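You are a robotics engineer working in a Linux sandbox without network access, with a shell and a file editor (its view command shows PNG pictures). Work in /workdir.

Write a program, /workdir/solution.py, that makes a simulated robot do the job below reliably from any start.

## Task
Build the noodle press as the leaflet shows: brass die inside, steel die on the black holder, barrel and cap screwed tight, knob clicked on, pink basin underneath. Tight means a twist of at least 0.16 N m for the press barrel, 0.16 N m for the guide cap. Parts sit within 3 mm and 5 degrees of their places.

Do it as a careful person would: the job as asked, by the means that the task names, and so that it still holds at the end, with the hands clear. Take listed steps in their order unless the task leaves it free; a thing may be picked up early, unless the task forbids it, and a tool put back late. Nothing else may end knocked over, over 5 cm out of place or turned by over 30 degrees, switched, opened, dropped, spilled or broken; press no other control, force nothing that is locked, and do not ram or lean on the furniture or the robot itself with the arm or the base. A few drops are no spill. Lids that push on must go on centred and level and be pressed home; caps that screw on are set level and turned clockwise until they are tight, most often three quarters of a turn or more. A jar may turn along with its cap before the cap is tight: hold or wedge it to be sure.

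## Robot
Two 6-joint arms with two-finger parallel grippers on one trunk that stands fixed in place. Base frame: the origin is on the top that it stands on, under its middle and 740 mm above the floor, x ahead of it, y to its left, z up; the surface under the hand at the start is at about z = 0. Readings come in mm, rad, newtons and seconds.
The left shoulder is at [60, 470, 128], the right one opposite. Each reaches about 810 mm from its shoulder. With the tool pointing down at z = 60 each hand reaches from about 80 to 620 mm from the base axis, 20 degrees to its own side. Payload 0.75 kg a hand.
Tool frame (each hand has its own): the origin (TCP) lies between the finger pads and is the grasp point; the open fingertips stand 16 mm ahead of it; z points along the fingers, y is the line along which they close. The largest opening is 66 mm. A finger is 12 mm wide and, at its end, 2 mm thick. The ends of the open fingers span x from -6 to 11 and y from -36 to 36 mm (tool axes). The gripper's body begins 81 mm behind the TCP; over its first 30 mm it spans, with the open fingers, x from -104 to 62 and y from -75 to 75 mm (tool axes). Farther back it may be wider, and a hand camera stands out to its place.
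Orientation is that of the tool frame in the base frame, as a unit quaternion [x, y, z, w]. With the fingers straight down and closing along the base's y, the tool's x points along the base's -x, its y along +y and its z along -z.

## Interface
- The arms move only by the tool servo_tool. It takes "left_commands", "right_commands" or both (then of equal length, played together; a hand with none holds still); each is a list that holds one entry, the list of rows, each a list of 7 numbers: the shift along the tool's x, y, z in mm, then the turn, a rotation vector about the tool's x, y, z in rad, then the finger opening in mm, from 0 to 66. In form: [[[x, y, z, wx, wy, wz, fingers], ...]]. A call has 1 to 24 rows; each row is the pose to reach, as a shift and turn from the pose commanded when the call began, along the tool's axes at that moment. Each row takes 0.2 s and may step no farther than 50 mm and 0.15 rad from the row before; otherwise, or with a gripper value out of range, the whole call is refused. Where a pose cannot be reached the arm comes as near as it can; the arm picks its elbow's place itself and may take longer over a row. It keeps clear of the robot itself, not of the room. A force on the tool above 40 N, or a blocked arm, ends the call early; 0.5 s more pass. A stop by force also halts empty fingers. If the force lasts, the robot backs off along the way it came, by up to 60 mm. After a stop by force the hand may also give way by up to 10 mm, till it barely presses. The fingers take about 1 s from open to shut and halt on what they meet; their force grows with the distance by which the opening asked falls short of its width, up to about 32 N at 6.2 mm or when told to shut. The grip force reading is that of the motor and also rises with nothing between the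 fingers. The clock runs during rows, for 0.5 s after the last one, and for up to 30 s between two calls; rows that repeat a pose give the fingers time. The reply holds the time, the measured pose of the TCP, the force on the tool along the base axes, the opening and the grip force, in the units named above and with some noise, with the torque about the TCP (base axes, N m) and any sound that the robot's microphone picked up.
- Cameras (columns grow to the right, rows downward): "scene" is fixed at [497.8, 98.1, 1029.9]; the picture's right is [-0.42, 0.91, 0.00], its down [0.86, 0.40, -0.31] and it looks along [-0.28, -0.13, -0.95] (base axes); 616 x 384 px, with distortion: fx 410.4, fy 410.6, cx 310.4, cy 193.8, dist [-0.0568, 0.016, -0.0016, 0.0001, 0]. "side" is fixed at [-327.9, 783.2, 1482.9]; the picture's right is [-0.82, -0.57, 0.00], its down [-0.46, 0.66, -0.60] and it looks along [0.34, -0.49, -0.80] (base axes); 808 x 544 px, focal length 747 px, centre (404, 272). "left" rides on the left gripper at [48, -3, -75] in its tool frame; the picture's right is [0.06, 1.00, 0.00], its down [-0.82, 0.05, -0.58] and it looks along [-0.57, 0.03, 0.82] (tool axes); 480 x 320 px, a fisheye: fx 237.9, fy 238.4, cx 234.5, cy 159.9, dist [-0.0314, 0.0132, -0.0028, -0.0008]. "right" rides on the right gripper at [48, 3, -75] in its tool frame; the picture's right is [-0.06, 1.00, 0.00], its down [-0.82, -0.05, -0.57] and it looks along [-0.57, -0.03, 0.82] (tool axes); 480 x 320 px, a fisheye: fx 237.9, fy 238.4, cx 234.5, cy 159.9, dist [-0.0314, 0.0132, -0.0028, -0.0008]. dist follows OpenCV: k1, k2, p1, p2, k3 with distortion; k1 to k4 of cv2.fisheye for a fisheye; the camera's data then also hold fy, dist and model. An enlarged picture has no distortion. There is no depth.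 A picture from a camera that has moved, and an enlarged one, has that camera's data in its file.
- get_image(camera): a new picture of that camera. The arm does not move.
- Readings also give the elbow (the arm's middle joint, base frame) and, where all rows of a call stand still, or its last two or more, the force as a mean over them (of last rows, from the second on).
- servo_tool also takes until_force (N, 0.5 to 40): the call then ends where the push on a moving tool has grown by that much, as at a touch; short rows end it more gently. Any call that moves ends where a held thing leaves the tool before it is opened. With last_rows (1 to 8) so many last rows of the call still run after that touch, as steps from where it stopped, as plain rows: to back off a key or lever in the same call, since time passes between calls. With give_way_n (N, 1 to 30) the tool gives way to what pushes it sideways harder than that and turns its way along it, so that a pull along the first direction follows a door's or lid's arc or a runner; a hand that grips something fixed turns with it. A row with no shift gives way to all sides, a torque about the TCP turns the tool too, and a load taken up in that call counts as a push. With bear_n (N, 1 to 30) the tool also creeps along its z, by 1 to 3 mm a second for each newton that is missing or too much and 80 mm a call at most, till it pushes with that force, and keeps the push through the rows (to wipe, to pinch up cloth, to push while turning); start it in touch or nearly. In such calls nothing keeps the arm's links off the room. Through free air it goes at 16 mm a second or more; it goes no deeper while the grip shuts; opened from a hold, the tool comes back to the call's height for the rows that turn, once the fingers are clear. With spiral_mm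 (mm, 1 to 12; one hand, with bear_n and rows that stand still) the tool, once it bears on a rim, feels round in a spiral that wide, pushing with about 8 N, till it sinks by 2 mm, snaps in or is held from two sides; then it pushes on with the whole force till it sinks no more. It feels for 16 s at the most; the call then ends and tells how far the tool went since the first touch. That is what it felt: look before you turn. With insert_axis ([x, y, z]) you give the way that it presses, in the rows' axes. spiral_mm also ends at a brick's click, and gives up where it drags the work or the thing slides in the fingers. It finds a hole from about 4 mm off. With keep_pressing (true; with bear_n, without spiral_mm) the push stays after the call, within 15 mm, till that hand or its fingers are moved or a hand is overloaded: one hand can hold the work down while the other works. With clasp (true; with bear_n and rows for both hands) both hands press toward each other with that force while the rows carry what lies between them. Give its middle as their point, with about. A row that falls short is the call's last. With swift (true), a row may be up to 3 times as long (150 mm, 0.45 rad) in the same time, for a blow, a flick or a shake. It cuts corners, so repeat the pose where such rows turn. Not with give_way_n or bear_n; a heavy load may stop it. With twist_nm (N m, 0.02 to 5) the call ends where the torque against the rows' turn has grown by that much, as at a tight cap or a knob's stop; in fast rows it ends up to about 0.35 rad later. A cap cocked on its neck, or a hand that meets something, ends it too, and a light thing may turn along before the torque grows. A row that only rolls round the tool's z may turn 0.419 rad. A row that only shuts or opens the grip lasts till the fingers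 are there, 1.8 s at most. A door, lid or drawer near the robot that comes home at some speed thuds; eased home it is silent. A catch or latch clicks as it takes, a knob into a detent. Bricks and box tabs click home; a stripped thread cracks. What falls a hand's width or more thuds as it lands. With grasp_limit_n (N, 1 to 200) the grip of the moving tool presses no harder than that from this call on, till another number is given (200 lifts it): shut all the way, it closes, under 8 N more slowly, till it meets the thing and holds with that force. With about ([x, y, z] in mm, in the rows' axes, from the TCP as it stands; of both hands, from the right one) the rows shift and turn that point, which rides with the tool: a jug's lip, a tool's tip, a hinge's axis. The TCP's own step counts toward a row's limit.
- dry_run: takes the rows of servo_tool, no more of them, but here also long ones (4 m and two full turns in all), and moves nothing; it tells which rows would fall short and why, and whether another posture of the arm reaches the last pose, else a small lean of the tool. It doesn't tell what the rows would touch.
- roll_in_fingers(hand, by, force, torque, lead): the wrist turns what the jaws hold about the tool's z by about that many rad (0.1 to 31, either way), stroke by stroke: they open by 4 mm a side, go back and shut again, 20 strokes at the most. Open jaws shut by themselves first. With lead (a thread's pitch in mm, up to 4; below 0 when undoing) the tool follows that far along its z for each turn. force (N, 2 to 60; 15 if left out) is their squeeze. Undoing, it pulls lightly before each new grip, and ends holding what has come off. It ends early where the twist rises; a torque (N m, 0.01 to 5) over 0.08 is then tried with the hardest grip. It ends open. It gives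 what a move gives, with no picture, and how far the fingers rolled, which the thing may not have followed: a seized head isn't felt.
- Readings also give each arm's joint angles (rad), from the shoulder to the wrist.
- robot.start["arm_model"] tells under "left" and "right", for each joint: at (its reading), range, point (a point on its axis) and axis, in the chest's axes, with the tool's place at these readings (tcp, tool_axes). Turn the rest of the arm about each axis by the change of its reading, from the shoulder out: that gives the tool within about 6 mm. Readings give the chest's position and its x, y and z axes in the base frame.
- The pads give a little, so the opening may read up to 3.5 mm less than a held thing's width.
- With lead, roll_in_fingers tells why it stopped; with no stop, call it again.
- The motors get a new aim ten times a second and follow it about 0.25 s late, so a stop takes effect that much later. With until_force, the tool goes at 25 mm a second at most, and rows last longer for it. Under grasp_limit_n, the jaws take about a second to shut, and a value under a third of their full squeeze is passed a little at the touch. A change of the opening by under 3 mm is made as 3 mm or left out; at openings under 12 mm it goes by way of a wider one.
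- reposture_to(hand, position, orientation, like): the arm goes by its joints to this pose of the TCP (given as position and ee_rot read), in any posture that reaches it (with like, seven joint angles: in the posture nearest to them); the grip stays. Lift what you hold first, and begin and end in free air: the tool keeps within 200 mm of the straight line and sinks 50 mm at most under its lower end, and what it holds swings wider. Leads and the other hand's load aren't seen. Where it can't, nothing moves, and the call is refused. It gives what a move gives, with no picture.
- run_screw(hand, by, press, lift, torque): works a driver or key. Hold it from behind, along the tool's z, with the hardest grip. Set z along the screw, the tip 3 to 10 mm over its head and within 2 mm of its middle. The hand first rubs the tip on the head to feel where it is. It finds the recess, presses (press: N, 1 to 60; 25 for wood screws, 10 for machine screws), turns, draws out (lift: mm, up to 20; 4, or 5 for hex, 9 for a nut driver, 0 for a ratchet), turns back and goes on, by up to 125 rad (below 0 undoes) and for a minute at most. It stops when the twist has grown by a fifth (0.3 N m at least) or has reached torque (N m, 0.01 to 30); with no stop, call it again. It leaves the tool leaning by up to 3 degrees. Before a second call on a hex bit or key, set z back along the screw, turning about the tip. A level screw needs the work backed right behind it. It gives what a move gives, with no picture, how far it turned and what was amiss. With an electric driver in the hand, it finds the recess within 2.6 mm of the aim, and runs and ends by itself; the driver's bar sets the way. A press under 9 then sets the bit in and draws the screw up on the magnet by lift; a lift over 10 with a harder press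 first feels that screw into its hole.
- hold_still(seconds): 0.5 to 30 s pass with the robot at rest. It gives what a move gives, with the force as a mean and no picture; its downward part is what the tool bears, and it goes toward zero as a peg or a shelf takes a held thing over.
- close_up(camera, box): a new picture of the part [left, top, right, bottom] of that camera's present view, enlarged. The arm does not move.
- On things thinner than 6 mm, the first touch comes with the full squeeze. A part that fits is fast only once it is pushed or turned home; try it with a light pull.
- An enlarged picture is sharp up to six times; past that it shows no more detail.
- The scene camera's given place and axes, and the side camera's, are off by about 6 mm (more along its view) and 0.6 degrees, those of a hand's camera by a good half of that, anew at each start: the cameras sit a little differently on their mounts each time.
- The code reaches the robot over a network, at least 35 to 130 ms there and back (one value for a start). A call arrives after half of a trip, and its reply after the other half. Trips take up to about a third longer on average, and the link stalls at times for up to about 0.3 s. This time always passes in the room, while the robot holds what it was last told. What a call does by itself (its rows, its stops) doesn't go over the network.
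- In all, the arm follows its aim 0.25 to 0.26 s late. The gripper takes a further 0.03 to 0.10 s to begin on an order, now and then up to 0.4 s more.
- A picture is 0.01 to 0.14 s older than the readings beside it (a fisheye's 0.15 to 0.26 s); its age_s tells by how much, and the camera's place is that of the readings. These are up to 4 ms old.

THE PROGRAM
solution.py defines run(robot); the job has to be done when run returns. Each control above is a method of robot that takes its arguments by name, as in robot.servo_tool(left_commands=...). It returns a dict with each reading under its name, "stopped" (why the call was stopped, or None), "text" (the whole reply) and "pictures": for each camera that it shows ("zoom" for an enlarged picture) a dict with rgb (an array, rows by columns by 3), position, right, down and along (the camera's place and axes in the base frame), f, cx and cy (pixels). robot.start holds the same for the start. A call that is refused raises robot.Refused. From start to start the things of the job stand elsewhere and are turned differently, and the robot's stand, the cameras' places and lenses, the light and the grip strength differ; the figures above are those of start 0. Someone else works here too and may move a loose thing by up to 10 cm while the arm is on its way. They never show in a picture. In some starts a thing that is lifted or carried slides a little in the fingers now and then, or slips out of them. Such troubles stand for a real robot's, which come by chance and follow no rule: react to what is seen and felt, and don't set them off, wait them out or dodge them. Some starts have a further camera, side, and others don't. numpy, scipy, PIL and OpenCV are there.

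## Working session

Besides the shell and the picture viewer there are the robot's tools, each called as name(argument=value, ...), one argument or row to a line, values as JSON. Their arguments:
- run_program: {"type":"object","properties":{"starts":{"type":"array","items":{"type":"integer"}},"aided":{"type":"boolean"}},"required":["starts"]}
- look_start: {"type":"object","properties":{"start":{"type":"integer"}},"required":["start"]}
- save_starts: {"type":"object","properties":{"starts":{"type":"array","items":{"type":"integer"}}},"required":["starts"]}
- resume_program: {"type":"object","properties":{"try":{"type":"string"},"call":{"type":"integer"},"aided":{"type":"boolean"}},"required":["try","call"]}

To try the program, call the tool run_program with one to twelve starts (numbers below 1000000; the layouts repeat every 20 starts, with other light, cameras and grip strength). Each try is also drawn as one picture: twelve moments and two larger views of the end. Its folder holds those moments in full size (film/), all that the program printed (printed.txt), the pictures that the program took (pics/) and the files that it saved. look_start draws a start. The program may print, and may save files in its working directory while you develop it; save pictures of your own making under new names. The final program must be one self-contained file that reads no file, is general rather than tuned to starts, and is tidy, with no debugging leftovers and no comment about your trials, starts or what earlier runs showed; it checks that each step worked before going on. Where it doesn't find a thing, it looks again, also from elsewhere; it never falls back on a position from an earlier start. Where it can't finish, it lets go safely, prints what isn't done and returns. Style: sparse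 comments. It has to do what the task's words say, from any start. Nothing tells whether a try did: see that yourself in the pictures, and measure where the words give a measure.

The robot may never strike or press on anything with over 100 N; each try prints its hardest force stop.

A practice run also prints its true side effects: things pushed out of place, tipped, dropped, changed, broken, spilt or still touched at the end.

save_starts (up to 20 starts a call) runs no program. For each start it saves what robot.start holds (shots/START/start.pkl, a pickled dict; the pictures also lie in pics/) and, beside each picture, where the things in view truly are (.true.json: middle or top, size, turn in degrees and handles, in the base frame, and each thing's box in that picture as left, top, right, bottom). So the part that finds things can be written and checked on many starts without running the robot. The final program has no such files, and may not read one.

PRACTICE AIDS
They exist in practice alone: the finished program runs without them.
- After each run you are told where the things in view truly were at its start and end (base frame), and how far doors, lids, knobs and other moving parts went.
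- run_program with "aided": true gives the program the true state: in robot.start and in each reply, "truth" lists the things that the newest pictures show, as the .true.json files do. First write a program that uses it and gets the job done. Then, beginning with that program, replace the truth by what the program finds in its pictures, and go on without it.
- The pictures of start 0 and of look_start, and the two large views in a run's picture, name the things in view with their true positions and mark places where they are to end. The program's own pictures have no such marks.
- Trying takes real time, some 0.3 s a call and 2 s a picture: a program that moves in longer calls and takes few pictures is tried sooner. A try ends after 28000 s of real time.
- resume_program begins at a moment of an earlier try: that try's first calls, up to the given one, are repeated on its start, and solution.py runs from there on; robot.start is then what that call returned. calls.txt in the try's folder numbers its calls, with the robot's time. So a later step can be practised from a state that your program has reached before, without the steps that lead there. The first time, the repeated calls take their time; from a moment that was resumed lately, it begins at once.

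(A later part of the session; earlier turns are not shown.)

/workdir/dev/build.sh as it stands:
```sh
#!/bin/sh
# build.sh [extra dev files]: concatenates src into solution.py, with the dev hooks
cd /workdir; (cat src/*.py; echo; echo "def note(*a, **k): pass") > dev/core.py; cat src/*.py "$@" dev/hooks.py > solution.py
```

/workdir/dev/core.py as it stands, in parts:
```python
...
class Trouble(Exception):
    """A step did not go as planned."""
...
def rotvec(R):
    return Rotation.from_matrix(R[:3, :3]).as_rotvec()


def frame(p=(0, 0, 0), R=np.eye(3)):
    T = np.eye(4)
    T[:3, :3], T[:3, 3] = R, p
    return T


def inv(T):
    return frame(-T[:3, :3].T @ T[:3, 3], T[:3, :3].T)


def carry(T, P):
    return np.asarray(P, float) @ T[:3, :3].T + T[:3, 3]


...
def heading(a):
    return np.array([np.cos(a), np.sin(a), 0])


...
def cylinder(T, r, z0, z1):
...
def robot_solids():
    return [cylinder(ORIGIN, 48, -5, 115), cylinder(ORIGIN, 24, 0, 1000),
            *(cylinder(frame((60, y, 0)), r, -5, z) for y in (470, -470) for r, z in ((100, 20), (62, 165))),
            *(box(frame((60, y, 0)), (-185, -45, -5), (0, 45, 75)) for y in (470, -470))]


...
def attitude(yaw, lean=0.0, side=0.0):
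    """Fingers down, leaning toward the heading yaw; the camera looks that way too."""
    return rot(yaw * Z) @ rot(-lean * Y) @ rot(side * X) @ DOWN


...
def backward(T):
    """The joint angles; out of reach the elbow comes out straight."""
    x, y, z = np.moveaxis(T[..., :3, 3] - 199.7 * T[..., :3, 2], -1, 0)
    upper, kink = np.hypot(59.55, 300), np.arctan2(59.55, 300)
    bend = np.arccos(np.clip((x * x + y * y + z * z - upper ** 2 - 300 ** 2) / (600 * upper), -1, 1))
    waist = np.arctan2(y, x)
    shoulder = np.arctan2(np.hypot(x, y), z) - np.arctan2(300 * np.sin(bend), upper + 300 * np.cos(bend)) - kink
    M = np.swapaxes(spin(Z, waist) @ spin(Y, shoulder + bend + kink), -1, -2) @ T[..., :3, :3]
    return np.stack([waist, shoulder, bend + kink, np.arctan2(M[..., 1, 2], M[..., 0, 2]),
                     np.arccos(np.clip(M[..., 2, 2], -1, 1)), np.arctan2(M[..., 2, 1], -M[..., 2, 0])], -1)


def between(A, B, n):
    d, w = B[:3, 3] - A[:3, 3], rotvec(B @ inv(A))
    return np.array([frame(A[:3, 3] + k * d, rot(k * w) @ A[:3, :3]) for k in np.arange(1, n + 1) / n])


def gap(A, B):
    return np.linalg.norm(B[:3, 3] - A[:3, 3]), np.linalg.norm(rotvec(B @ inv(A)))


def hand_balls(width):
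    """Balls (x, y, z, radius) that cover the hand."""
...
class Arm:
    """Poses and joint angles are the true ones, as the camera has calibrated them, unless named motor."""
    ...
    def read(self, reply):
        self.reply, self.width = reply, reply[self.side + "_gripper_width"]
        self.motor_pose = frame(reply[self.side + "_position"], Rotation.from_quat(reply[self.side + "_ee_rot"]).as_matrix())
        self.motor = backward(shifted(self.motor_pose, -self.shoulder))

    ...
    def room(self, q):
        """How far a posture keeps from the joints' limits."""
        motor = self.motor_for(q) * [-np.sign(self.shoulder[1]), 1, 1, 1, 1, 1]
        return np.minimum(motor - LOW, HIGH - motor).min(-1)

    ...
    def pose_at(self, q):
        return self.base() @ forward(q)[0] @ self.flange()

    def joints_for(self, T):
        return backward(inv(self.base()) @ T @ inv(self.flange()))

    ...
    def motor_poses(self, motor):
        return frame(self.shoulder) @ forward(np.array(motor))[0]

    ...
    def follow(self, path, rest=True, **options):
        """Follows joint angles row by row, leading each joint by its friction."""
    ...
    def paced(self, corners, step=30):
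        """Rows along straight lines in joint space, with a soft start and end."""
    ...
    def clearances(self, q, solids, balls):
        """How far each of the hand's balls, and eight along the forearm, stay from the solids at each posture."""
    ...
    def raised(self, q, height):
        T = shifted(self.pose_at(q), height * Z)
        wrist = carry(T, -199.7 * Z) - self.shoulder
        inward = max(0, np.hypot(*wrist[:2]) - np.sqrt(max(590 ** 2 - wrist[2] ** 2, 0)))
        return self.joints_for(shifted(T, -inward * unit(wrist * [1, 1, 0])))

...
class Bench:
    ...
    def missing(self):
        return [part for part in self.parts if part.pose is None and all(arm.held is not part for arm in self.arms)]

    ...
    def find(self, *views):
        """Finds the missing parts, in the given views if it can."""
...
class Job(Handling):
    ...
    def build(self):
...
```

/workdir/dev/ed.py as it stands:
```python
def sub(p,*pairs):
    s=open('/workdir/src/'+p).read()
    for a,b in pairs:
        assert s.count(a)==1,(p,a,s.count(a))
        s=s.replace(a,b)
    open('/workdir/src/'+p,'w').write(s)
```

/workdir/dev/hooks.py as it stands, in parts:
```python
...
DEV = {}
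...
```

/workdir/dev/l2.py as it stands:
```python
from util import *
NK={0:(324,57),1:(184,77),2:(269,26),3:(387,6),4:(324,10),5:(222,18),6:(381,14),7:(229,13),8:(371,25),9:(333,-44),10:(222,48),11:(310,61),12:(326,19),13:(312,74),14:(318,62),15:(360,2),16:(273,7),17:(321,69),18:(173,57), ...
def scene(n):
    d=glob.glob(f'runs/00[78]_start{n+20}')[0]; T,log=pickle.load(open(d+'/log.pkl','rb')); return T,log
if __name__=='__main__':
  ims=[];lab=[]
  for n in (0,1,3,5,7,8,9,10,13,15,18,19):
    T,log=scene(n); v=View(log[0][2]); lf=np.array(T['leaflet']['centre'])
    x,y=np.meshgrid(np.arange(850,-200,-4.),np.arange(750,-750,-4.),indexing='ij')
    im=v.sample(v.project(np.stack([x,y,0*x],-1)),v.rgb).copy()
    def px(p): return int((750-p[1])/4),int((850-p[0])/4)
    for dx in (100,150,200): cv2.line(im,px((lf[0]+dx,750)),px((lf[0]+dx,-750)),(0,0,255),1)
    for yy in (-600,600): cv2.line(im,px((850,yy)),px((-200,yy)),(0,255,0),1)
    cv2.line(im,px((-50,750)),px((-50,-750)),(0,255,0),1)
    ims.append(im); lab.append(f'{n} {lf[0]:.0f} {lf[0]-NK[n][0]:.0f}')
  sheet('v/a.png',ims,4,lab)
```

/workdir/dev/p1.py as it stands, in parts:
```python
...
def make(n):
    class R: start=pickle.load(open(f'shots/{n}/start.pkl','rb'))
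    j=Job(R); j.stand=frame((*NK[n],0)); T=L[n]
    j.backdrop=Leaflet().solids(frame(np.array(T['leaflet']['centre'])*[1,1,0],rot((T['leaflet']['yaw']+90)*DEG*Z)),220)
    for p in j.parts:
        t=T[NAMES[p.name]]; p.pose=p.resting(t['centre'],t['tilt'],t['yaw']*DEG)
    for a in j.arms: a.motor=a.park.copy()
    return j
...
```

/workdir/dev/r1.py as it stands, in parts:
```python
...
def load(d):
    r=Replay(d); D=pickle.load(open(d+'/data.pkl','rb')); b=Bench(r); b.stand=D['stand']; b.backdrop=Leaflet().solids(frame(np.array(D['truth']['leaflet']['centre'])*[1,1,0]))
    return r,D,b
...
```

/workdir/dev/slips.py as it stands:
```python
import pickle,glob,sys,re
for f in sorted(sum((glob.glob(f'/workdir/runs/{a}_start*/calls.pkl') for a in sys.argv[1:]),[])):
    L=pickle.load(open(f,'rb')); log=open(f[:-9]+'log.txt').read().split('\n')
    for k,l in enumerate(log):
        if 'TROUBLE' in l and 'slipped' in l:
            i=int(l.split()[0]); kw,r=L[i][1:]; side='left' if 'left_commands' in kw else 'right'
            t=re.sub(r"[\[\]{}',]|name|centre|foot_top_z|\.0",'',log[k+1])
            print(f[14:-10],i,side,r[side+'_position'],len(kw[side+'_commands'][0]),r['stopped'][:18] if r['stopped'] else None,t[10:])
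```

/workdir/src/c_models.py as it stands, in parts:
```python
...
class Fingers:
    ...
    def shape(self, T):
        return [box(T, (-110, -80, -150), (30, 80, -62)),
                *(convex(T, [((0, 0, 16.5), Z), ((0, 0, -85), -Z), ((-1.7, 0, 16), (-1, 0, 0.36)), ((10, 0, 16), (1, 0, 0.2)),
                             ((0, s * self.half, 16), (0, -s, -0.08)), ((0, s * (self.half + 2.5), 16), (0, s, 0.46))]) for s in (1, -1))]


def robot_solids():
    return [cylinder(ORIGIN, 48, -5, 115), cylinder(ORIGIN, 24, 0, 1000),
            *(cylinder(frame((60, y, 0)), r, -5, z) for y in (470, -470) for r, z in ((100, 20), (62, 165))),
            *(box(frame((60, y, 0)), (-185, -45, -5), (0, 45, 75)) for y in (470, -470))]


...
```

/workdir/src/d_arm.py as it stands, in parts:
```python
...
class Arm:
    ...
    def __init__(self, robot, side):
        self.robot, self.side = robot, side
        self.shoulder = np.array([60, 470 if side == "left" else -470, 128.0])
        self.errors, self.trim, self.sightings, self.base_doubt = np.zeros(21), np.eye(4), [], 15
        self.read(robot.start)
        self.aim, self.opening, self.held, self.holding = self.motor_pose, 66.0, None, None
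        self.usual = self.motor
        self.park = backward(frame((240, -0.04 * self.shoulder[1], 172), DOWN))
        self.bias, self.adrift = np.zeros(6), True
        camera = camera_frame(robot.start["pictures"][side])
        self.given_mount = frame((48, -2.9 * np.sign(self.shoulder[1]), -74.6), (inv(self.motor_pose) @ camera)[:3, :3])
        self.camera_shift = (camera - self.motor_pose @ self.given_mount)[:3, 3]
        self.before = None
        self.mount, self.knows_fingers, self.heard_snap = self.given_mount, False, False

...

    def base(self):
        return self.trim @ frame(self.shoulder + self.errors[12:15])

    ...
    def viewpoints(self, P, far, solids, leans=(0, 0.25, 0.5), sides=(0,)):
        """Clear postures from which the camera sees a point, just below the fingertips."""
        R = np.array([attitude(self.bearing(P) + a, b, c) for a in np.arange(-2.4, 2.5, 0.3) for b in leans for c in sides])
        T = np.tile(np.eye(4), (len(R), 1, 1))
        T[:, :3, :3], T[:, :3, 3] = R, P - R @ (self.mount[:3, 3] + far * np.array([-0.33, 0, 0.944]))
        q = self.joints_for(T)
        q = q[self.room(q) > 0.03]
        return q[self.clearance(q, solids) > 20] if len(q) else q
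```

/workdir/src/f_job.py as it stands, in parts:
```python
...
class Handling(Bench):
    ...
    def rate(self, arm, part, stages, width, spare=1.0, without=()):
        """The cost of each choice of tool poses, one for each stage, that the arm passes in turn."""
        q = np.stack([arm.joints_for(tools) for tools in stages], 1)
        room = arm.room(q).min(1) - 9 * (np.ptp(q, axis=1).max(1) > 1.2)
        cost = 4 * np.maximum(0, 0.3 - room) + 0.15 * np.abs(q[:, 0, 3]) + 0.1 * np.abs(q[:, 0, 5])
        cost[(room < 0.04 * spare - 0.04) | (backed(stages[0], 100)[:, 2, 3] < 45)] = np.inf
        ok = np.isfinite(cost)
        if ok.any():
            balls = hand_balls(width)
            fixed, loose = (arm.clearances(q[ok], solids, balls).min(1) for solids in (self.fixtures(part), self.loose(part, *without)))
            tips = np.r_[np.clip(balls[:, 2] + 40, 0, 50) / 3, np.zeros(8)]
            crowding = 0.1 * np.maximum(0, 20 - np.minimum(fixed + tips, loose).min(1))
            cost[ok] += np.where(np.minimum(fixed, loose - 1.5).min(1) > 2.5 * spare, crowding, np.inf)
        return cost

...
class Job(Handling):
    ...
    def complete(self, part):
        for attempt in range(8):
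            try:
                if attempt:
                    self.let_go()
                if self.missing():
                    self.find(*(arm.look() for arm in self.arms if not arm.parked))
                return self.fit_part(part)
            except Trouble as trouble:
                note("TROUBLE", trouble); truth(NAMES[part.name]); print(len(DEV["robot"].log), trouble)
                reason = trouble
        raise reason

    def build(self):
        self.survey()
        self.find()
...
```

```bash
cd /workdir && cat > /tmp/b1.py <<'EOF'
import glob,re,pickle,sys,numpy as np
for d in sorted(glob.glob('runs/03[678]_start*')):
    L=open(d+'/log.txt').read().split('\n'); last=None; plan=None
    C=pickle.load(open(d+'/calls.pkl','rb'))
    for l in L:
        if 'PLAN basin' in l: plan=l.split()[3:5]
        if ' off ' in l: last=l
        if 'inspect basin' in l and last:
            i=int(last.split()[0]); s=plan[0]
            # reading before and after opening
            out=[]
            for k in range(i-2,i+8):
                if C[k][0]=='servo_tool': out.append((k,C[k][2][s+'_position'],C[k][2][s+'_gripper_width']))
            o=[x for x in out if x[2]>10]; h=[x for x in out if x[2]<10]
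            print(d[5:],plan,last.split('off')[1],'|',l.split('basin')[1], np.round(np.subtract(o[0][1],h[-1][1]),1) if o and h else '', np.round(np.subtract(o[1][1],o[0][1]),0) if len(o)>1 else ''); last=None
        if 'DONE basin' in l: break
EOF
python /tmp/b1.py
```

```text
036_start55 ['left', '17.00']  [-0.01 -0.2  -0.38] 0.57 |  [ 1.28 -0.1  -0.52] 0.65 [ 0.7 -0.7  0.2] [ 3.  9. 27.]
036_start56 ['left', '17.00']  [ 0.49 -0.18 -0.73] 0.11 |  [ 1.29  1.23 -0.3 ] 1.24 [ 0.9  0.3 -0.1] [ 2.  9. 29.]
037_start47 ['left', '19.65']  [ 0.13 -0.18 -0.41] 0.07 |  [0.79 1.16 0.11] 0.54 [-0.8  0.3  0.5] [ 6. 11. 29.]
037_start50 ['left', '17.00']  [-0.09 -0.   -0.5 ] 0.10 |  [ 0.12  0.88 -0.25] 0.28 [ 0.1 -0.1  0.1] [ 1. 11. 28.]
037_start52 ['left', '17.00']  [-0.09 -0.1   0.17] 0.27 |  [-0.22  0.66  0.09] 0.31 [-0.7 -0.8  0.3] [ 1. 10. 28.]
037_start54 ['left', '17.00']  [ 0.46 -0.03 -0.56] 0.50 |  [ 0.08  1.43 -0.25] 0.42 [ 0.  -0.3  0.3] [ 1.  9. 30.]
037_start57 ['left', '17.00']  [-0.43 -0.51 -0.07] 0.32 |  [ 0.73 -0.51  0.29] 0.22 [-0.1 -0.4  0.2] [ 1.  9. 29.]
037_start78 ['left', '19.65']  [-0.96  0.91 -0.35] 0.41 |  [0.3  1.6  0.04] 0.41 [ 0.8 -0.5 -0.1] [ 8.  8. 27.]
038_start100 ['left', '17.00']  [-0.77  0.72  0.22] 0.50 |  [1.71 0.6  0.17] 0.82 [ 0.5 -0.7  0.4] [ 0.  5. 31.]
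038_start101 ['left', '19.65']  [ 0.47 -0.04  0.11] 0.16 |  [0.72 0.61 0.12] 0.45 [ 0.1 -0.1  0.1] [ 8. 10. 28.]
038_start102 ['left', '17.00']  [-0.25 -0.53  0.1 ] 0.15 |  [-0.67  0.69 -0.18] 0.07 [-0.6  0.3  0.8] [ 4. 10. 28.]
038_start103 ['left', '17.00']  [-0.36 -0.49  1.  ] 0.61 |  [ 0.79 -1.02  0.5 ] 1.48 [-0.4 -0.6  0.5] [-1.  8. 29.]
038_start104 ['left', '19.65']  [-0.21 -0.13 -0.07] 0.30 |  [-0.75  2.58 -0.3 ] 0.11 [-1.5  1.1  0. ] [ 7.  8. 28.]
038_start104 ['left', '19.65']  [ 0.44 -0.58 -0.89] 0.31 |  [ 0.65  2.49 -0.08] 0.35 [-0.1 -0.3  0.2] [ 6.  6. 29.]
038_start106 ['left', '17.00']  [ 0.37 -1.04  0.12] 1.29 |  [-0.06  0.11 -0.55] 1.12 [-0.1  0.3  0.1] [ 3. 10. 28.]
038_start108 ['left', '17.00']  [-0.58  0.37  0.3 ] 0.23 |  [0.6  0.96 0.19] 0.16 [0.1 0.  0.1] [ 1.  8. 30.]
038_start109 ['left', '17.00']  [-0.42 -0.45  0.08] 0.15 |  [ 0.83 -0.28 -0.52] 0.38 [0.  0.  0.2] [ 2.  9. 31.]
038_start111 ['left', '17.00']  [-0.94 -0.47 -0.09] 0.29 |  [-0.68  0.8   0.27] 0.14 [-0.6  0.7 -0.3] [ 2. 13. 27.]
038_start113 ['left', '17.00']  [-0.51 -0.75  0.79] 0.68 |  [-0.74 -0.35  0.1 ] 0.37 [ 0.  -0.1  0.1] [ 4. 11. 28.]
038_start119 ['left', '17.00']  [ 0.32 -0.42 -0.49] 0.30 |  [ 0.22  0.84 -0.61] 1.32 [-0.5 -0.6  0.2] [ 0.  9. 29.]
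```

```bash
cd /workdir && cat > /tmp/d2.py <<'EOF'
import sys; sys.path.insert(0,'dev')
from p1 import *
import glob
j=make(5)
# all recorded "robot's body" events
for f in sorted(glob.glob('runs/0[23]*_start*/calls.pkl')):
    try: C=pickle.load(open(f,'rb'))
    except Exception: continue
    seen=0
    for i,(n,kw,r) in enumerate(C):
        if n=='servo_tool' and not isinstance(r,str) and 'out of reach' in r['text'] and seen<2:
            seen+=1
            s='left' if 'left_commands' in kw else 'right'; a=j.arms[s=='left']; a.read(r)
            c=a.clearances(a.motor,robot_solids(),hand_balls(a.width)); k=c.argmin()
            t=r['text']; t=t[t.find('out of reach')+50:][:110]
            print(f[5:-10],i,s,a.motor.round(2),a.motor_pose[:3,3].round(),round(c.min()),hand_balls(a.width)[k] if k<len(hand_balls(a.width)) else k,t.split('\n')[0])
EOF
python /tmp/d2.py | cut -c1-260 | tail -20
```

```text
034_start51 677 right [ 0.98  0.35  1.24  0.55  0.92 -0.85] [312.  56. 247.] 202 144 w 1 (row 1: the arm can't take that pose from this posture; short by 0.0 mm and 0.052 rad)
034_start54 496 right [ 1.    0.35  1.24  0.5   0.86 -0.77] [317.  61. 249.] 203 144 w 1 (row 1: the arm can't take that pose from this posture; short by 0.0 mm and 0.087 rad)
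038_start105 76 left [-1.   -0.26  2.64 -0.51  1.19 -0.11] [ 48. 321.  50.] 25 [ 18.  62. -92.  20.] w 3 (row 3: the arm would meet the robot's body; short by 8.0 mm and 0.0 rad)
038_start105 86 left [-1.   -0.27  2.64 -0.5   1.2  -0.11] [ 49. 322.  52.] 25 [ 18.  62. -92.  20.] w 2 (row 2: the arm would meet the robot's body; short by 6.0 mm and 0.0 rad)
```

```bash
cd /workdir && cat > dev/x9.py <<'EOF'

def run(robot):
    import pickle
    j = Job(robot); arm = j.arms[1]; r = np.random.default_rng(0); out = []
    arm.follow(arm.paced([arm.joints, arm.raised(arm.joints, 70), arm.park]))
    far = j.arms[0]; far.follow(far.paced([far.joints, far.raised(far.joints, 70), far.park]))
    while len(out) < 260:
        a, d = r.uniform(-2.4, 0.6), r.uniform(100, 260)
        pole = len(out) >= 170
        P = np.array([r.uniform(-20, 160), r.uniform(20, 200), r.uniform(10, 60)]) if pole else arm.shoulder * [1, 1, 0] + d * heading(a) + r.uniform(10, 60) * Z
        T = frame(P, attitude(r.uniform(0, 6.28), r.uniform(-0.7, 0.7), r.uniform(-0.3, 0.3)))
        q = arm.joints_for(T); up = arm.raised(q, 100)
        c = arm.clearances(q, robot_solids(), hand_balls(66)).min()
        if min(arm.room(q), arm.room(up)) < 0.03 or not 0 < c < 60: continue
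        path = arm.paced([arm.joints, up], 60)
        path = path[np.linspace(0, len(path) - 1, 10).astype(int)]
        aims = arm.motor_poses([*path, q])
        rows = [[*map(float, D[:3, 3]), *map(float, rotvec(D)), 66.0] for D in inv(arm.aim) @ aims]
        try: text = robot.dry_run(left_commands=[rows])["text"]
        except robot.Refused as e: text = "REFUSED " + str(e)
        out.append((q, c, text))
    pickle.dump(out, open("dry.pkl", "wb"))
EOF
sh dev/build.sh dev/x9.py
```

```text
(no output)
```

run_program(
  starts=[105],
  aided=true,
)

```text
start 105: the program ran to its end; ended at 35 s after 264 calls; force stops 0; side effects: none; picture: runs/039_start105/film.png
truly, at the start (base frame, mm): noodle basin middle [1.0, 266.0, 24.0], turned -147.0 degrees; fine die middle [173.0, -392.0, 8.0], turned -178.0 degrees; coarse die middle [107.0, -188.0, 8.0], turned 178.0 degrees; press plunger middle [350.0, -274.0, 63.0], turned -6.0 degrees; press barrel middle [300.0, 342.0, 27.0], turned 145.0 degrees; guide cap middle [217.0, -282.0, 11.0], turned 105.0 degrees; wooden knob middle [126.0, -314.0, 18.0], turned -72.0 degrees; leaflet middle [479.0, 91.0, 133.0], turned -90.0 degrees
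truly, at the end (base frame, mm): noodle basin middle [1.0, 266.0, 24.0], turned -147.0 degrees; fine die middle [173.0, -392.0, 8.0], turned -178.0 degrees; coarse die middle [107.0, -188.0, 8.0], turned 178.0 degrees; press plunger middle [350.0, -274.0, 63.0], turned -6.0 degrees; press barrel middle [300.0, 342.0, 27.0], turned 145.0 degrees; guide cap middle [217.0, -282.0, 11.0], turned 105.0 degrees; wooden knob middle [126.0, -314.0, 18.0], turned -72.0 degrees
```

```bash
cd /workdir && cat > /tmp/d3.py <<'EOF'
import sys; sys.path.insert(0,'dev')
from p1 import *
import re, collections
D=pickle.load(open('runs/039_start105/dry.pkl','rb')); a=make(5).arms[1]
print(collections.Counter(re.sub(r'[\d.]+','N',t)[:170] for q,c,t in D).most_common(6))
for name,S in (('shoulder',D[:170]),('pole',D[170:])):
    bad=np.array(['body' in t for q,c,t in S]); c=np.array([c for q,c,t in S])
    print(name,[(lo,int(bad[(c>=lo)&(c<lo+10)].sum()),int(((c>=lo)&(c<lo+10)).sum())) for lo in range(0,60,10)])
    for q,c,t in S:
        if 'body' in t and c>12:
            k=a.clearances(q,robot_solids(),hand_balls(66)).argmin(); T=a.pose_at(q)
            print(round(c),q.round(2),T[:3,3].round(),carry(T,-100*Z).round(),hand_balls(66)[k] if k<len(hand_balls(66)) else k,re.findall(r'row (\d+): the arm would meet.*?by ([\d.]+)',t)[:2])
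EOF
python /tmp/d3.py | cut -c1-900 | head -60
```

```text
[('every row is in reach', 162), ("left hand would fall short: row N (row N: the arm would meet the robot's body; short by N mm and N rad; no clear posture reaches the last pose from here; it does with the", 45), ("left hand would fall short: row N (row N: the arm would meet the robot's body; short by N mm and N rad; no clear posture reaches the last pose from here)", 22), ("left hand would fall short: row N (row N: the arm would meet the robot's body; short by N mm and N rad; another posture of the arm reaches the last pose)", 13), ('left hand would fall short: row N, N, N (row N: joint N at its end (N is at the shoulder); short by N mm and N rad; another posture of the arm reaches the last pose)', 8), ('left hand would fall short: row N, N (row N: joint N at its end (N is at the shoulder); short by N mm and N rad; another posture of the arm reaches the last pose)', 5)]
shoulder [(0, 31, 39), (10, 24, 30), (20, 13, 22), (30, 3, 31), (40, 0, 26), (50, 0, 22)]
17 [-0.28 -0.27  2.65 -0.06  0.87  1.52] [213. 417.  17.] [225. 418. 116.] [ 14.8  -46.44 -10.     2.86] [('11', '46.0')]
31 [ 0.5  -0.27  2.7  -0.33  0.66  2.56] [245. 525.  12.] [229. 539. 110.] [-19.92 -57.88 -36.     4.71] [('11', '17.0')]
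28 [ 0.73 -0.2   2.7  -0.81  0.97 -0.38] [253. 483.  34.] [223. 536. 113.] [  18.   62. -112.   20.] [('11', '23.0')]
23 [-1.   -0.35  2.63  0.26  1.    1.39] [181. 363.  41.] [169. 341. 138.] [-18. -62. -92.  20.] [('11', '36.0')]
12 [-1.06 -0.49  2.74  0.56  0.88  0.82] [212. 369.  52.] [171. 356. 142.] [  18.  -62. -112.   20.] [('11', '12.0')]
23 [-1.14 -0.1   2.5  -0.27  1.18  2.37] [ 79. 311.  35.] [118. 284. 123.] [ -1.2 -35.   16.    1. ] [('10', '17.0')]
29 [-0.74 -0.38  2.66  0.25  0.98 -1.03] [198. 399.  38.] [192. 377. 135.] [ 18.  62. -92.  20.] [('11', '3.0')]
21 [ 0.5  -0.02  2.58 -0.5   1.05 -0.35] [231. 468.  12.] [242. 521.  96.] [ 14.8   46.44 -10.     2.86] [('11', '10.0')]
23 [ 0.67 -0.13  2.64 -0.52  0.96  2.03] [230. 500.  16.] [223. 547. 105.] [ 17.2  -51.72 -22.     3.71] [('11', '35.0')]
14 [ 0.33 -0.24  2.79 -0.9   0.95 -1.11] [229. 394.  31.] [217. 457. 108.] [ -18.   62. -112.   20.] [('11', '44.0')]
14 [-0.63 -0.45  2.77  0.66  0.84  0.8 ] [244. 447.  44.] [210. 416. 132.] [  18.  -62. -112.   20.] [('11', '20.0')]
33 [ 0.46 -0.3   2.69  0.17  0.7   1.27] [218. 572.  15.] [217. 560. 114.] [  4.   -51.72 -22.     3.71] [('11', '7.0')]
15 [ 0.83 -0.14  2.76 -0.91  0.88 -1.08] [251. 497.  17.] [212. 545.  95.] [-102.   15. -110.   20.] [('11', '46.0')]
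13 [-1.17 -0.2   2.56 -0.02  1.23 -0.64] [105. 355.  41.] [123. 316. 131.] [-1.2 33.  16.   1. ] [('11', '53.0')]
32 [-0.25 -0.29  2.77 -0.97  0.8  -0.61] [204. 312.  36.] [208. 372. 116.] [ -18.   62. -112.   20.] [('11', '15.0')]
13 [-0.11 -0.47  2.66  0.28  1.01 -2.23] [218. 500.  55.] [220. 476. 152.] [-18.  62. -92.  20.] [('11', '21.0')]
16 [-0.88 -0.51  2.83 -0.87  0.72 -1.17] [ 96. 270.  49.] [118. 322. 131.] [ -18.   62. -112.   20.] [('11', '9.0')]
19 [-0.9  -0.06  2.46 -0.21  1.32 -0.32] [114. 337.  45.] [163. 307. 127.] [ 4. 35. 16.  1.] [('11', '47.0')]
14 [-1.13 -0.31  2.7   0.54  0.99 -2.56] [197. 381.  34.] [165. 349. 123.] [-18.  62. -92.  20.] [('11', '45.0')]
14 [ 0.29 -0.43  2.85 -0.47  0.47 -1.62] [248. 482.  12.] [215. 494. 106.] [ -18.   62. -112.   20.] [('11', '20.0')]
20 [ 0.39 -0.46  2.69 -0.28  0.85 -1.46] [237. 497.  46.] [222. 513. 143.] [ -18.   62. -112.   20.] [('11', '13.0')]
22 [-0.95 -0.25  2.61 -0.26  0.99  2.34] [117. 318.  28.] [145. 315. 124.] [ -6.96 -42.04   0.     2.14] [('11', '15.0')]
13 [-0.98 -0.28  2.61 -0.08  1.14 -2.3 ] [119. 354.  37.] [143. 332. 132.] [-1.2 33.  16.   1. ] [('11', '33.0')]
20 [ 0.45 -0.26  2.57  0.    1.26  0.27] [168. 523.  49.] [205. 541. 140.] [  4. -33.  16.   1.] [('11', '51.0')]
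24 [-0.14 -0.35  2.65  0.04  0.99  0.32] [206. 457.  32.] [221. 452. 131.] [ 11.2  -38.52   8.     1.57] [('11', '4.0')]
16 [ 0.73 -0.27  2.57 -0.23  1.26  2.58] [180. 521.  54.] [194. 563. 144.] [-30.   -70.2  -64.     6.71] [('11', '49.0')]
19 [-1.25 -0.28  2.7  -0.46  0.94 -1.65] [ 36. 315.  23.] [ 75. 311. 115.] [-30.    70.2  -64.     6.71] [('11', '37.0')]
23 [ 0.55 -0.2   2.75 -0.82  0.84 -0.88] [250. 459.  17.] [226. 508. 101.] [ -18.   62. -112.   20.] [('11', '17.0')]
21 [-1.1  -0.2   2.7  -0.69  1.01  2.54] [ 28. 298.  30.] [ 85. 304. 112.] [ 17.2  -51.72 -22.     3.71] [('10', '31.0')]
17 [-0.25 -0.46  2.69  0.17  0.86  1.67] [231. 453.  43.] [222. 442. 142.] [ -18.  -62. -112.   20.] [('11', '13.0')]
14 [-0.65 -0.16  2.77  0.91  0.89 -2.59] [249. 479.  18.] [219. 425.  96.] [ 22.8   64.04 -50.     5.71] [('11', '31.0')]
22 [-0.17 -0.43  2.63 -0.07  1.13 -0.5 ] [193. 435.  54.] [211. 438. 152.] [ 9.6 35.  16.   1. ] [('11', '27.0')]
16 [-0.06 -0.18  2.55  0.02  1.22 -0.22] [189. 467.  39.] [232. 462. 129.] [ 9.6 33.  16.   1. ] [('11', '57.0')]
19 [-1.1  -0.45  2.8   0.02  0.67  0.13] [133. 329.  14.] [127. 339. 114.] [  45.    0. -105.   22.] [('11', '4.0')]
29 [-1.09 -0.2   2.5  -0.22  1.3  -0.92] [ 85. 330.  57.] [124. 302. 145.] [ 25.6   70.2  -64.     6.71] [('11', '34.0')]
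pole [(0, 0, 3), (10, 0, 3), (20, 1, 9), (30, 4, 21), (40, 1, 24), (50, 5, 30)]
34 [-1.26  0.45  1.77 -0.5   1.1   2.36] [99. 61. 14.] [143.  64. 103.] [-30.    70.2  -64.     6.71] [('10', '40.0')]
22 [-1.21  0.53  1.75 -0.84  1.12  2.44] [81. 31. 14.] [146.  49.  88.] [-1.2 33.  16.   1. ] [('10', '51.0')]
51 [-1.26  0.4   1.97 -0.47  1.34  2.64] [ 65. 168.  12.] [121. 138.  88.] [-18.  62. -92.  20.] [('9', '28.0')]
56 [-1.15  0.42  1.85 -0.65  1.29  2.45] [ 97. 103.  31.] [161. 101. 107.] [-14.88  51.72 -22.     3.71] [('10', '33.0')]
38 [-1.27  0.38  1.88 -0.39  1.31  2.24] [ 85. 137.  24.] [131. 113. 109.] [-30.    70.2  -64.     6.71] [('10', '32.0')]
37 [-1.23  0.25  2.08 -0.76  1.17  2.57] [ 44. 131.  47.] [110. 135. 122.] [-30.    70.2  -64.     6.71] [('10', '39.0')]
51 [-1.21  0.34  1.88 -0.62  1.02  2.37] [106.  66.  35.] [152.  83. 122.] [-6.96 42.04  0.    2.14] [('10', '40.0')]
46 [-1.26  0.37  1.88 -0.43  1.35  2.08] [ 82. 141.  34.] [133. 117. 116.] [-30.    70.2  -64.     6.71] [('10', '33.0')]
37 [-1.26  0.31  1.95 -0.52  1.28  2.3 ] [ 69. 137.  41.] [124. 123. 124.] [-30.    70.2  -64.     6.71] [('10', '35.0')]
50 [-1.25  0.28  1.98 -0.44  1.19  2.23] [ 88. 140.  33.] [133. 129. 121.] [-30.    70.2  -64.     6.71] [('10', '33.0')]
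55 [-1.2   0.49  1.67 -0.6   1.11  2.44] [121.  29.  25.] [170.  43. 111.] [-102.   15. -110.   20.] [('10', '39.0')]
```

```bash
cd /workdir && cat > /tmp/d3.py <<'EOF'
import sys; sys.path.insert(0,'dev')
from p1 import *
D=pickle.load(open('runs/039_start105/dry.pkl','rb'))[:170]; a=make(5).arms[1]
D=[d for d in D if 'in reach' in d[2] or 'body' in d[2]]
bad=np.array(['body' in t for q,c,t in D]); Q=np.array([d[0] for d in D])
for R in (80,90,97,105):
  for H in (165,195):
    S=[*robot_solids(),cylinder(frame((60,470,0)),R,-5,H)]
    c=a.clearances(Q,S,hand_balls(66)).min(1); print(R,H,'missed',(bad&(c>2.5)).sum(),'of',bad.sum(),'needless',(~bad&(c<2.5)).sum(),'of',(~bad).sum())
# capsule model: distance of the tool axis points from the shoulder axis
T=a.pose_at(Q)
for z in (0,-40,-80,-120):
    P=T[:,:3,3]+z*T[:,:3,2]; r=np.hypot(P[:,0]-60,P[:,1]-470); print(z,np.percentile(r[bad],[50,90,100]).round(),np.percentile(r[~bad],[0,10,50]).round())
EOF
python /tmp/d3.py
```

```text
80 165 missed 34 of 71 needless 9 of 90
80 195 missed 33 of 71 needless 10 of 90
90 165 missed 16 of 71 needless 14 of 90
90 195 missed 15 of 71 needless 16 of 90
97 165 missed 5 of 71 needless 23 of 90
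97 195 missed 5 of 71 needless 26 of 90
105 165 missed 2 of 71 needless 36 of 90
105 195 missed 2 of 71 needless 37 of 90
0 [156. 188. 214.] [137. 155. 183.]
-40 [155. 178. 198.] [141. 165. 189.]
-80 [159. 177. 187.] [135. 171. 194.]
-120 [164. 188. 202.] [120. 162. 198.]
```

```bash
cd /workdir && cat > /tmp/e1.py <<'EOF'
import sys; sys.path.insert(0,'dev')
from ed import sub
sub('c_models.py',('''            *(cylinder(frame((60, y, 0)), r, -5, z) for y in (470, -470) for r, z in ((100, 20), (62, 165))),
''','''            *(cylinder(frame((60, y, 0)), 100, -5, 165) for y in (470, -470)),
'''))
sub('d_arm.py',('''        self.before = None
''','''        self.before, self.snags = None, []
'''),
('''    def base(self):
''','''    def wariness(self, q):
        """How near each posture comes to those in which something went wrong."""
        return sum(np.maximum(0, 1 - np.abs(q - snag).max(-1) / 0.4) for snag in self.snags) + np.zeros(q.shape[:-1])

    def base(self):
'''),
('''        q = q[self.room(q) > 0.03]
''','''        q = q[(self.room(q) > 0.03) & (self.wariness(q) < 0.5)]
'''))
sub('f_job.py',('''0.15 * np.abs(q[:, 0, 3]) + 0.1 * np.abs(q[:, 0, 5])
''','''0.15 * np.abs(q[:, 0, 3]) + 0.1 * np.abs(q[:, 0, 5]) + arm.wariness(q).max(1)
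'''),
('''                reason = trouble
''','''                reason = trouble
                for arm in self.arms:
                    if not arm.parked and not self.missing():
                        arm.snags.append(arm.joints)
'''))
EOF
python /tmp/e1.py && sh dev/build.sh && python dev/p1.py | cut -c1-200
```

```text
 0 l 17 0.1+1.4 | r 10 0.0+0.1 | r 25 1.1+0.6 | l 80 0.1+1.1 | [l 0 240] | r 45 0.9+0.7 | r 35 0.1+2.1 | [l 0 240] | r 35 0.3+0.7 6s
 1 l 20 0.1+2.0 | r 45 2.3+2.1 | r 30 1.4+1.5 | l 85 0.1+1.2 | [l10 130] | r 65 0.5+1.6 | r 20 0.2+2.5 | [l10 130] | r 20 0.1+1.2 5s
 2 l 17 0.1+1.4 | r  5 0.1+0.2 | r 10 0.0+0.5 | l 80 0.1+1.1 | [l 0 240] | r 25 0.0+0.5 | r 15 0.1+1.7 | [l 0 240] | r 20 0.2+0.4 6s
 3 l 17 0.1+1.4 | r 10 0.1+0.1 | r 10 0.0+0.0 | l 60 0.3+1.0 | [l10 170] | r 30 0.0+0.3 | r 30 0.3+2.0 | [l10 120] | r 30 0.3+0.3 5s
 4 l 20 0.1+1.9 | r 10 0.0+0.1 | r 40 0.3+1.2 | l 70 0.3+1.0 | [l 0 240] | r 25 0.3+0.3 | r 20 0.1+1.6 | [l 0 240] | r 20 0.2+0.3 6s
 5 l 34 0.5+2.1 | r 25 0.6+0.7 | r 30 0.0+1.6 | l 80 0.0+1.1 | [l 0 240] | r 25 0.0+0.7 | r  5 0.1+1.4 | [l 0 240] | r 35 0.7+0.7 6s
 6 l 17 0.1+1.4 | r 10 0.0+0.1 | r 10 0.2+0.0 | l 45 0.4+0.8 | [l10 160] | r 45 0.4+0.6 | r 30 0.0+2.0 | [l15 130] | r 30 0.3+0.3 5s
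 7 l 20 0.1+1.8 | r 10 0.0+0.2 | r 10 0.0+0.8 | l 45 0.4+0.8 | [l 0 240] | r 35 0.3+0.7 | r 55 2.9+2.5 | [l 0 240] | r 20 0.0+0.6 5s
 8 l 17 0.1+1.4 | r 10 0.0+0.1 | r 10 0.0+0.0 | l 75 0.0+1.1 | [l10 160] | r 30 0.0+0.3 | r 25 0.1+1.9 | [l15 130] | r 30 0.0+0.3 5s
 9 l 17 0.1+1.4 | r 10 0.1+0.1 | r 10 0.0+0.0 | l 80 0.3+1.1 | [r 0 240] | r 15 0.0+0.1 | r  5 0.1+1.1 | [r 0 240] | r 45 0.9+0.9 5s
10 l 17 0.1+1.6 | r  5 0.5+0.7 | r 10 0.0+1.0 | l 85 0.1+1.2 | [l 0 240] | r 25 0.0+1.1 | r 35 0.0+2.3 | [l 0 240] | r 20 0.3+1.0 5s
11 l 17 0.1+1.4 | r 25 1.3+0.6 | r 10 0.1+0.5 | l 90 0.3+1.8 | [l 0 240] | r 35 0.2+0.6 | r 30 0.2+2.1 | [l 0 240] | r 35 0.3+0.7 6s
12 l 17 0.1+1.4 | r  5 0.0+0.2 | r 10 0.2+0.2 | l 50 0.4+0.9 | [l 0 240] | r 25 0.0+0.4 | r 25 0.0+1.8 | [l 0 240] | r 25 0.2+0.3 5s
13 l 17 0.1+1.4 | r 10 0.2+0.1 | r 15 0.1+0.6 | l 80 0.1+1.1 | [l 0 240] | l 40 0.4+0.5 | r 35 0.2+2.2 | [l 0 240] | r 35 0.3+0.8 6s
14 l 17 0.1+1.4 | r 10 0.0+0.1 | r 25 0.3+0.7 | l 60 0.0+1.5 | [l 0 240] | r 40 0.3+0.6 | r 30 0.0+2.2 | [l 0 240] | r 35 0.3+0.7 6s
15 l 17 0.1+1.4 | r 10 0.0+0.1 | r 10 0.0+0.0 | l 85 0.0+1.7 | [l10 160] | r 25 0.1+0.4 | r 25 0.2+1.8 | [l15 130] | r 25 0.3+0.2 5s
16 l 17 0.1+1.4 | r 20 0.6+0.4 | r 10 0.0+0.5 | l 45 0.4+0.8 | [l 0 240] | r 25 0.3+0.4 | r 15 0.1+1.7 | [l 0 240] | r 20 0.2+0.3 6s
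17 l 17 0.1+1.4 | r 10 0.0+0.1 | r 15 0.0+0.5 | l 75 0.3+1.1 | [l 0 240] | r 35 0.2+0.7 | r 35 0.1+2.1 | [l 0 240] | r 35 0.3+0.7 5s
18 l 20 0.1+2.0 | r 40 1.4+2.3 | r 35 0.9+1.6 | l 80 0.1+1.1 | [l10 130] | r 25 0.0+1.3 | r 20 0.0+2.5 | [l10 130] | r 40 0.4+1.3 5s
19 l 17 0.1+1.4 | r 10 0.0+0.1 | r 10 0.0+0.2 | l 85 0.5+1.2 | [l 0 240] | r 25 0.0+0.3 | r 20 0.1+1.6 | [l 0 240] | r 20 0.2+0.3 5s
```

```bash
cd /workdir && cat > dev/tw.py <<'EOF'
import glob,sys,re
for d in sorted(sum((glob.glob(f'runs/{a}_start*') for a in sys.argv[1:]),[])):
    row=''
    for l in open(d+'/log.txt'):
        w=l.split()
        if w[1]=='strokes': row+=f' || {w[2][0]}{float(w[3]):.0f}:'
        if w[1]=='stroke': row+=' '+w[5][1:].replace('0.','.')+('' if 'None' in l else '!') if w[5][0]!='-' else ' '+w[5]
        if w[1]=='tighten': row+=' t'+w[2][1:]
        if w[1]=='screwed': row+=f' => {w[2][0]} {w[3]} {w[4]}'
    print(d[5:].replace('_start',' '),row)
EOF
python dev/tw.py 037 038 | cut -c1-250; grep -h -o "heard[^/]*" runs/03[678]_start*/log.txt | sort | uniq -c
```

```text
037 47  || l0: .15 .12 .13 .16 .51 -0.20 t.94 => T 3.33 1.00 || l0: .13 .12 .12 .14 -0.18 t.97 => T 2.99 0.48
037 50  || l0: .12 .13 .12 .09 -0.43 t.41 t.52 => T 3.01 0.65 || l0: .14 .14 .16 .18 -0.32 t.71 => T 3.00 0.12
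037 52  || l0: .12 .11 .15 .12 -0.37 t.09 => T 2.99 0.62 || l0: .15 .17 .19 .13 -0.35 t.74 => T 2.99 1.06
037 54  || l0: .09 .16 .12 .05 -0.22 t.77 => T 3.02 0.92 || l0: .09 .11 .12 .12 -0.39 t.40 t.51 => T 3.01 0.55
037 57  || l0: .16 .09 .13 .18 -0.24 t.77 => T 3.01 1.30 || l0: .11 .10 .15 .17 -0.35 t.72 => T 3.03 0.36
037 78  || l10: .11 .14 .15 .15 .16 .17 .10 .13 .45 -0.24 t.79 => T 3.01 1.20 || l10: .14 .14 .13 .12 .13 .16 .15 .14 -0.25 t.75 => T 2.99 0.41
038 100  || l0: .09 .07 .08 .08 -0.41 t.42 t.74 => T 3.01 0.97 || l0: .11 .14 .12 .14 -0.32 t.42 t.72 => T 3.15 0.36
038 101  || l10: .15 .11 .14 .10 .13 .18 .15 .14 -0.18 t.91 => T 3.01 1.00 || l15: .15 .13 .16 .14 .15 .15 .15 .15 -0.32 t.73 => T 3.04 -0.65
038 102  || l0: .16 .11 .16 .11 -0.24 t.78 => T 3.07 1.48 || l0: .12 .15 .13 .17 -0.28 t.98 => T 3.04 1.19
038 103  || l5: .14 .15 .14 .16 .18 .22 -0.21 t.67 => T 3.07 0.91 || l10: .17 .18 .16 .21 .13 .14 .16 .19 -0.40 t.39 t.64 => T 3.02 0.13
038 104  || l0: .09 .15 .11 .12 -0.32 t.74 => T 3.07 1.30 || l0: .12 .14 .10 .10 -0.36 t.39 t.76 => T 3.18 0.59
038 105 
038 106  || l5: .19 .14 .16 .18 .18 .24 -0.26 t.88 => T 3.05 1.67 || l10: .13 .17 .20 .18 .15 .16 .17 .13 -0.47 t.39 t.66 => T 3.10 1.48
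038 108  || l5: .18 .17 .16 .09 .15 .13 -0.37 t.76 => T 3.03 1.74 || l10: .15 .14 .15 .14 .17 .14 .15 .21 -0.38 t.66 => T 3.04 -1.45
038 109  || r0: .15 .08 .10 .13 -0.20 t.70 => T 3.03 0.64 || r0: .13 .10 .13 .13 -0.36 t.43 t.40 t.32 t.26 t.29 t.84 => T 3.11 0.67
038 111  || l0: .11 .13 .14 .14 -0.33 t.62 => T 3.00 0.68 || l0: .16 .14 .12 .15 -0.42 t.66 => T 3.00 0.25
038 113  || l0: .12 .12 .13 .12 -0.38 t.63 => T 3.00 1.02 || l0: .15 .16 .13 .11 -0.17 t.00 => T 3.03 0.03
038 119  || l0: .13 .13 .14 .19 -0.09 t.04 => T 3.04 0.71 || l0: .17 .17 .16 .15 -0.16 t.95 => T 3.01 -0.05
     19 heard: snap
```

```bash
cd /workdir && for s in 100 101 102 103 104 106 108 109 111 113 119; do echo $s $(grep -A1 -E "DONE (barrel|cap)" runs/038_start$s/log.txt | grep -o "'yaw': [-0-9.]*" | tr -d "':yaw"); done | tr '\n' ';'
```

```text
100 40.0 -16.0;101 41.0 -33.0;102 39.0 16.0;103 108.0 -94.0;104 35.0 3.0;106 25.0 -152.0;108 50.0 -94.0;109 49.0 -158.0;111 69.0 40.0;113 41.0 -131.0;119 46.0 35.0;
```

```bash
cd /workdir && python dev/slips.py 032 033 034 035 036 037 038 | cut -c1-170
```

```text
032_start47 139 left [208.2, 123.4, 192.7] 14 stopped in row 7 ( : noodle basin : 132 101 27 yaw: -171 tilt: 5 : -3 57
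032_start47 207 left [208.0, 187.5, 142.9] 11 stopped in row 11  : noodle basin : 197 187 24 yaw: -142 tilt: 1 : 0 48
034_start54 684 left [318.0, 42.8, 223.9] 10 None : wooden knob : 317 59 230 yaw: 121 tilt: 0 : 212 248
035_start47 199 right [270.5, -280.6, 66.9] 8 stopped in row 5 ( : fine die : 266 -282 8 yaw: -149 tilt: 0 : 0 15
035_start50 156 right [245.1, 14.6, 154.8] 20 stopped in row 10  : fine die : 312 5 12 yaw: 102 tilt: 180 : 4 19
035_start52 299 right [301.3, -35.4, 368.6] 18 stopped in row 12  : press plunger : 276 -269 14 yaw: -71 tilt: 98 : -24 52
035_start54 234 left [310.9, 49.8, 214.3] 4 stopped in row 4 ( : press barrel : 317 60 134 yaw: 150 tilt: 0 : 91 176
035_start69 294 right [358.1, -262.4, 153.9] 8 stopped in row 7 ( : press plunger : 357 -266 63 yaw: 84 tilt: 0 : 0 125
037_start52 214 left [382.2, 213.7, 79.2] 8 stopped in row 6 ( : press barrel : 432 178 28 yaw: -39 tilt: 93 : -8 63
037_start78 412 right [242.3, -244.7, 94.9] 8 stopped in row 8 ( : guide cap : 231 -146 30 yaw: -93 tilt: 90 : -11 70
038_start102 343 right [363.5, -216.0, 70.8] 8 stopped in row 6 ( : guide cap : 361 -209 11 yaw: -108 tilt: 0 : 0 21
```

```bash
cd /workdir && cat > dev/inject.py <<'EOF'

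# dev only: opens the fingers in mid-carry to practise recovery
DROPS, _send, _build = {}, Arm.send, Job.build
def _inject_send(self, aims, opening=None, **options):
    part = self.held
    if part and opening is None and self.opening == 0 and part.name in DROPS and not options:
        DROPS[part.name] -= len(aims)
        if DROPS[part.name] < 0:
            k = min(len(aims), max(3, len(aims) + DROPS.pop(part.name)))
            seq = [*between(self.aim, aims[0], int(max(gap(self.aim, aims[0])[0] / 45, gap(self.aim, aims[0])[1] / 0.14)) + 1), *aims[1:k]][:24]
            rows = [[*map(float, D[:3, 3]), *map(float, rotvec(D)), 0.0] for D in inv(self.aim) @ np.array(seq)]
            for row in rows[-3:]: row[6] = float(min(66, part.across + 8))
            self.read(self.robot.servo_tool(**{self.side + "_commands": [rows]}))
            self.read(self.robot.servo_tool(**{self.side + "_commands": [[[0.0] * 7] * 2]}))
            self.aim, self.adrift, self.held = self.motor_pose, True, None
            part.last = carry(self.pose @ self.holding, part.middle)
            raise Trouble(f"the {part.name} slipped out of the fingers (injected at {part.last.round()})")
    return _send(self, aims, opening, **options)
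def _inject_build(self):
    r = np.random.default_rng(int(DEV["robot"].start["pictures"]["scene"]["rgb"].sum()))
    for i in r.choice(7, 3, replace=False):
        DROPS[self.parts[i].name] = int(r.integers(10, 30))
    _build(self)
Arm.send, Job.build = _inject_send, _inject_build
EOF
sh dev/build.sh dev/inject.py
```

```text
(no output)
```

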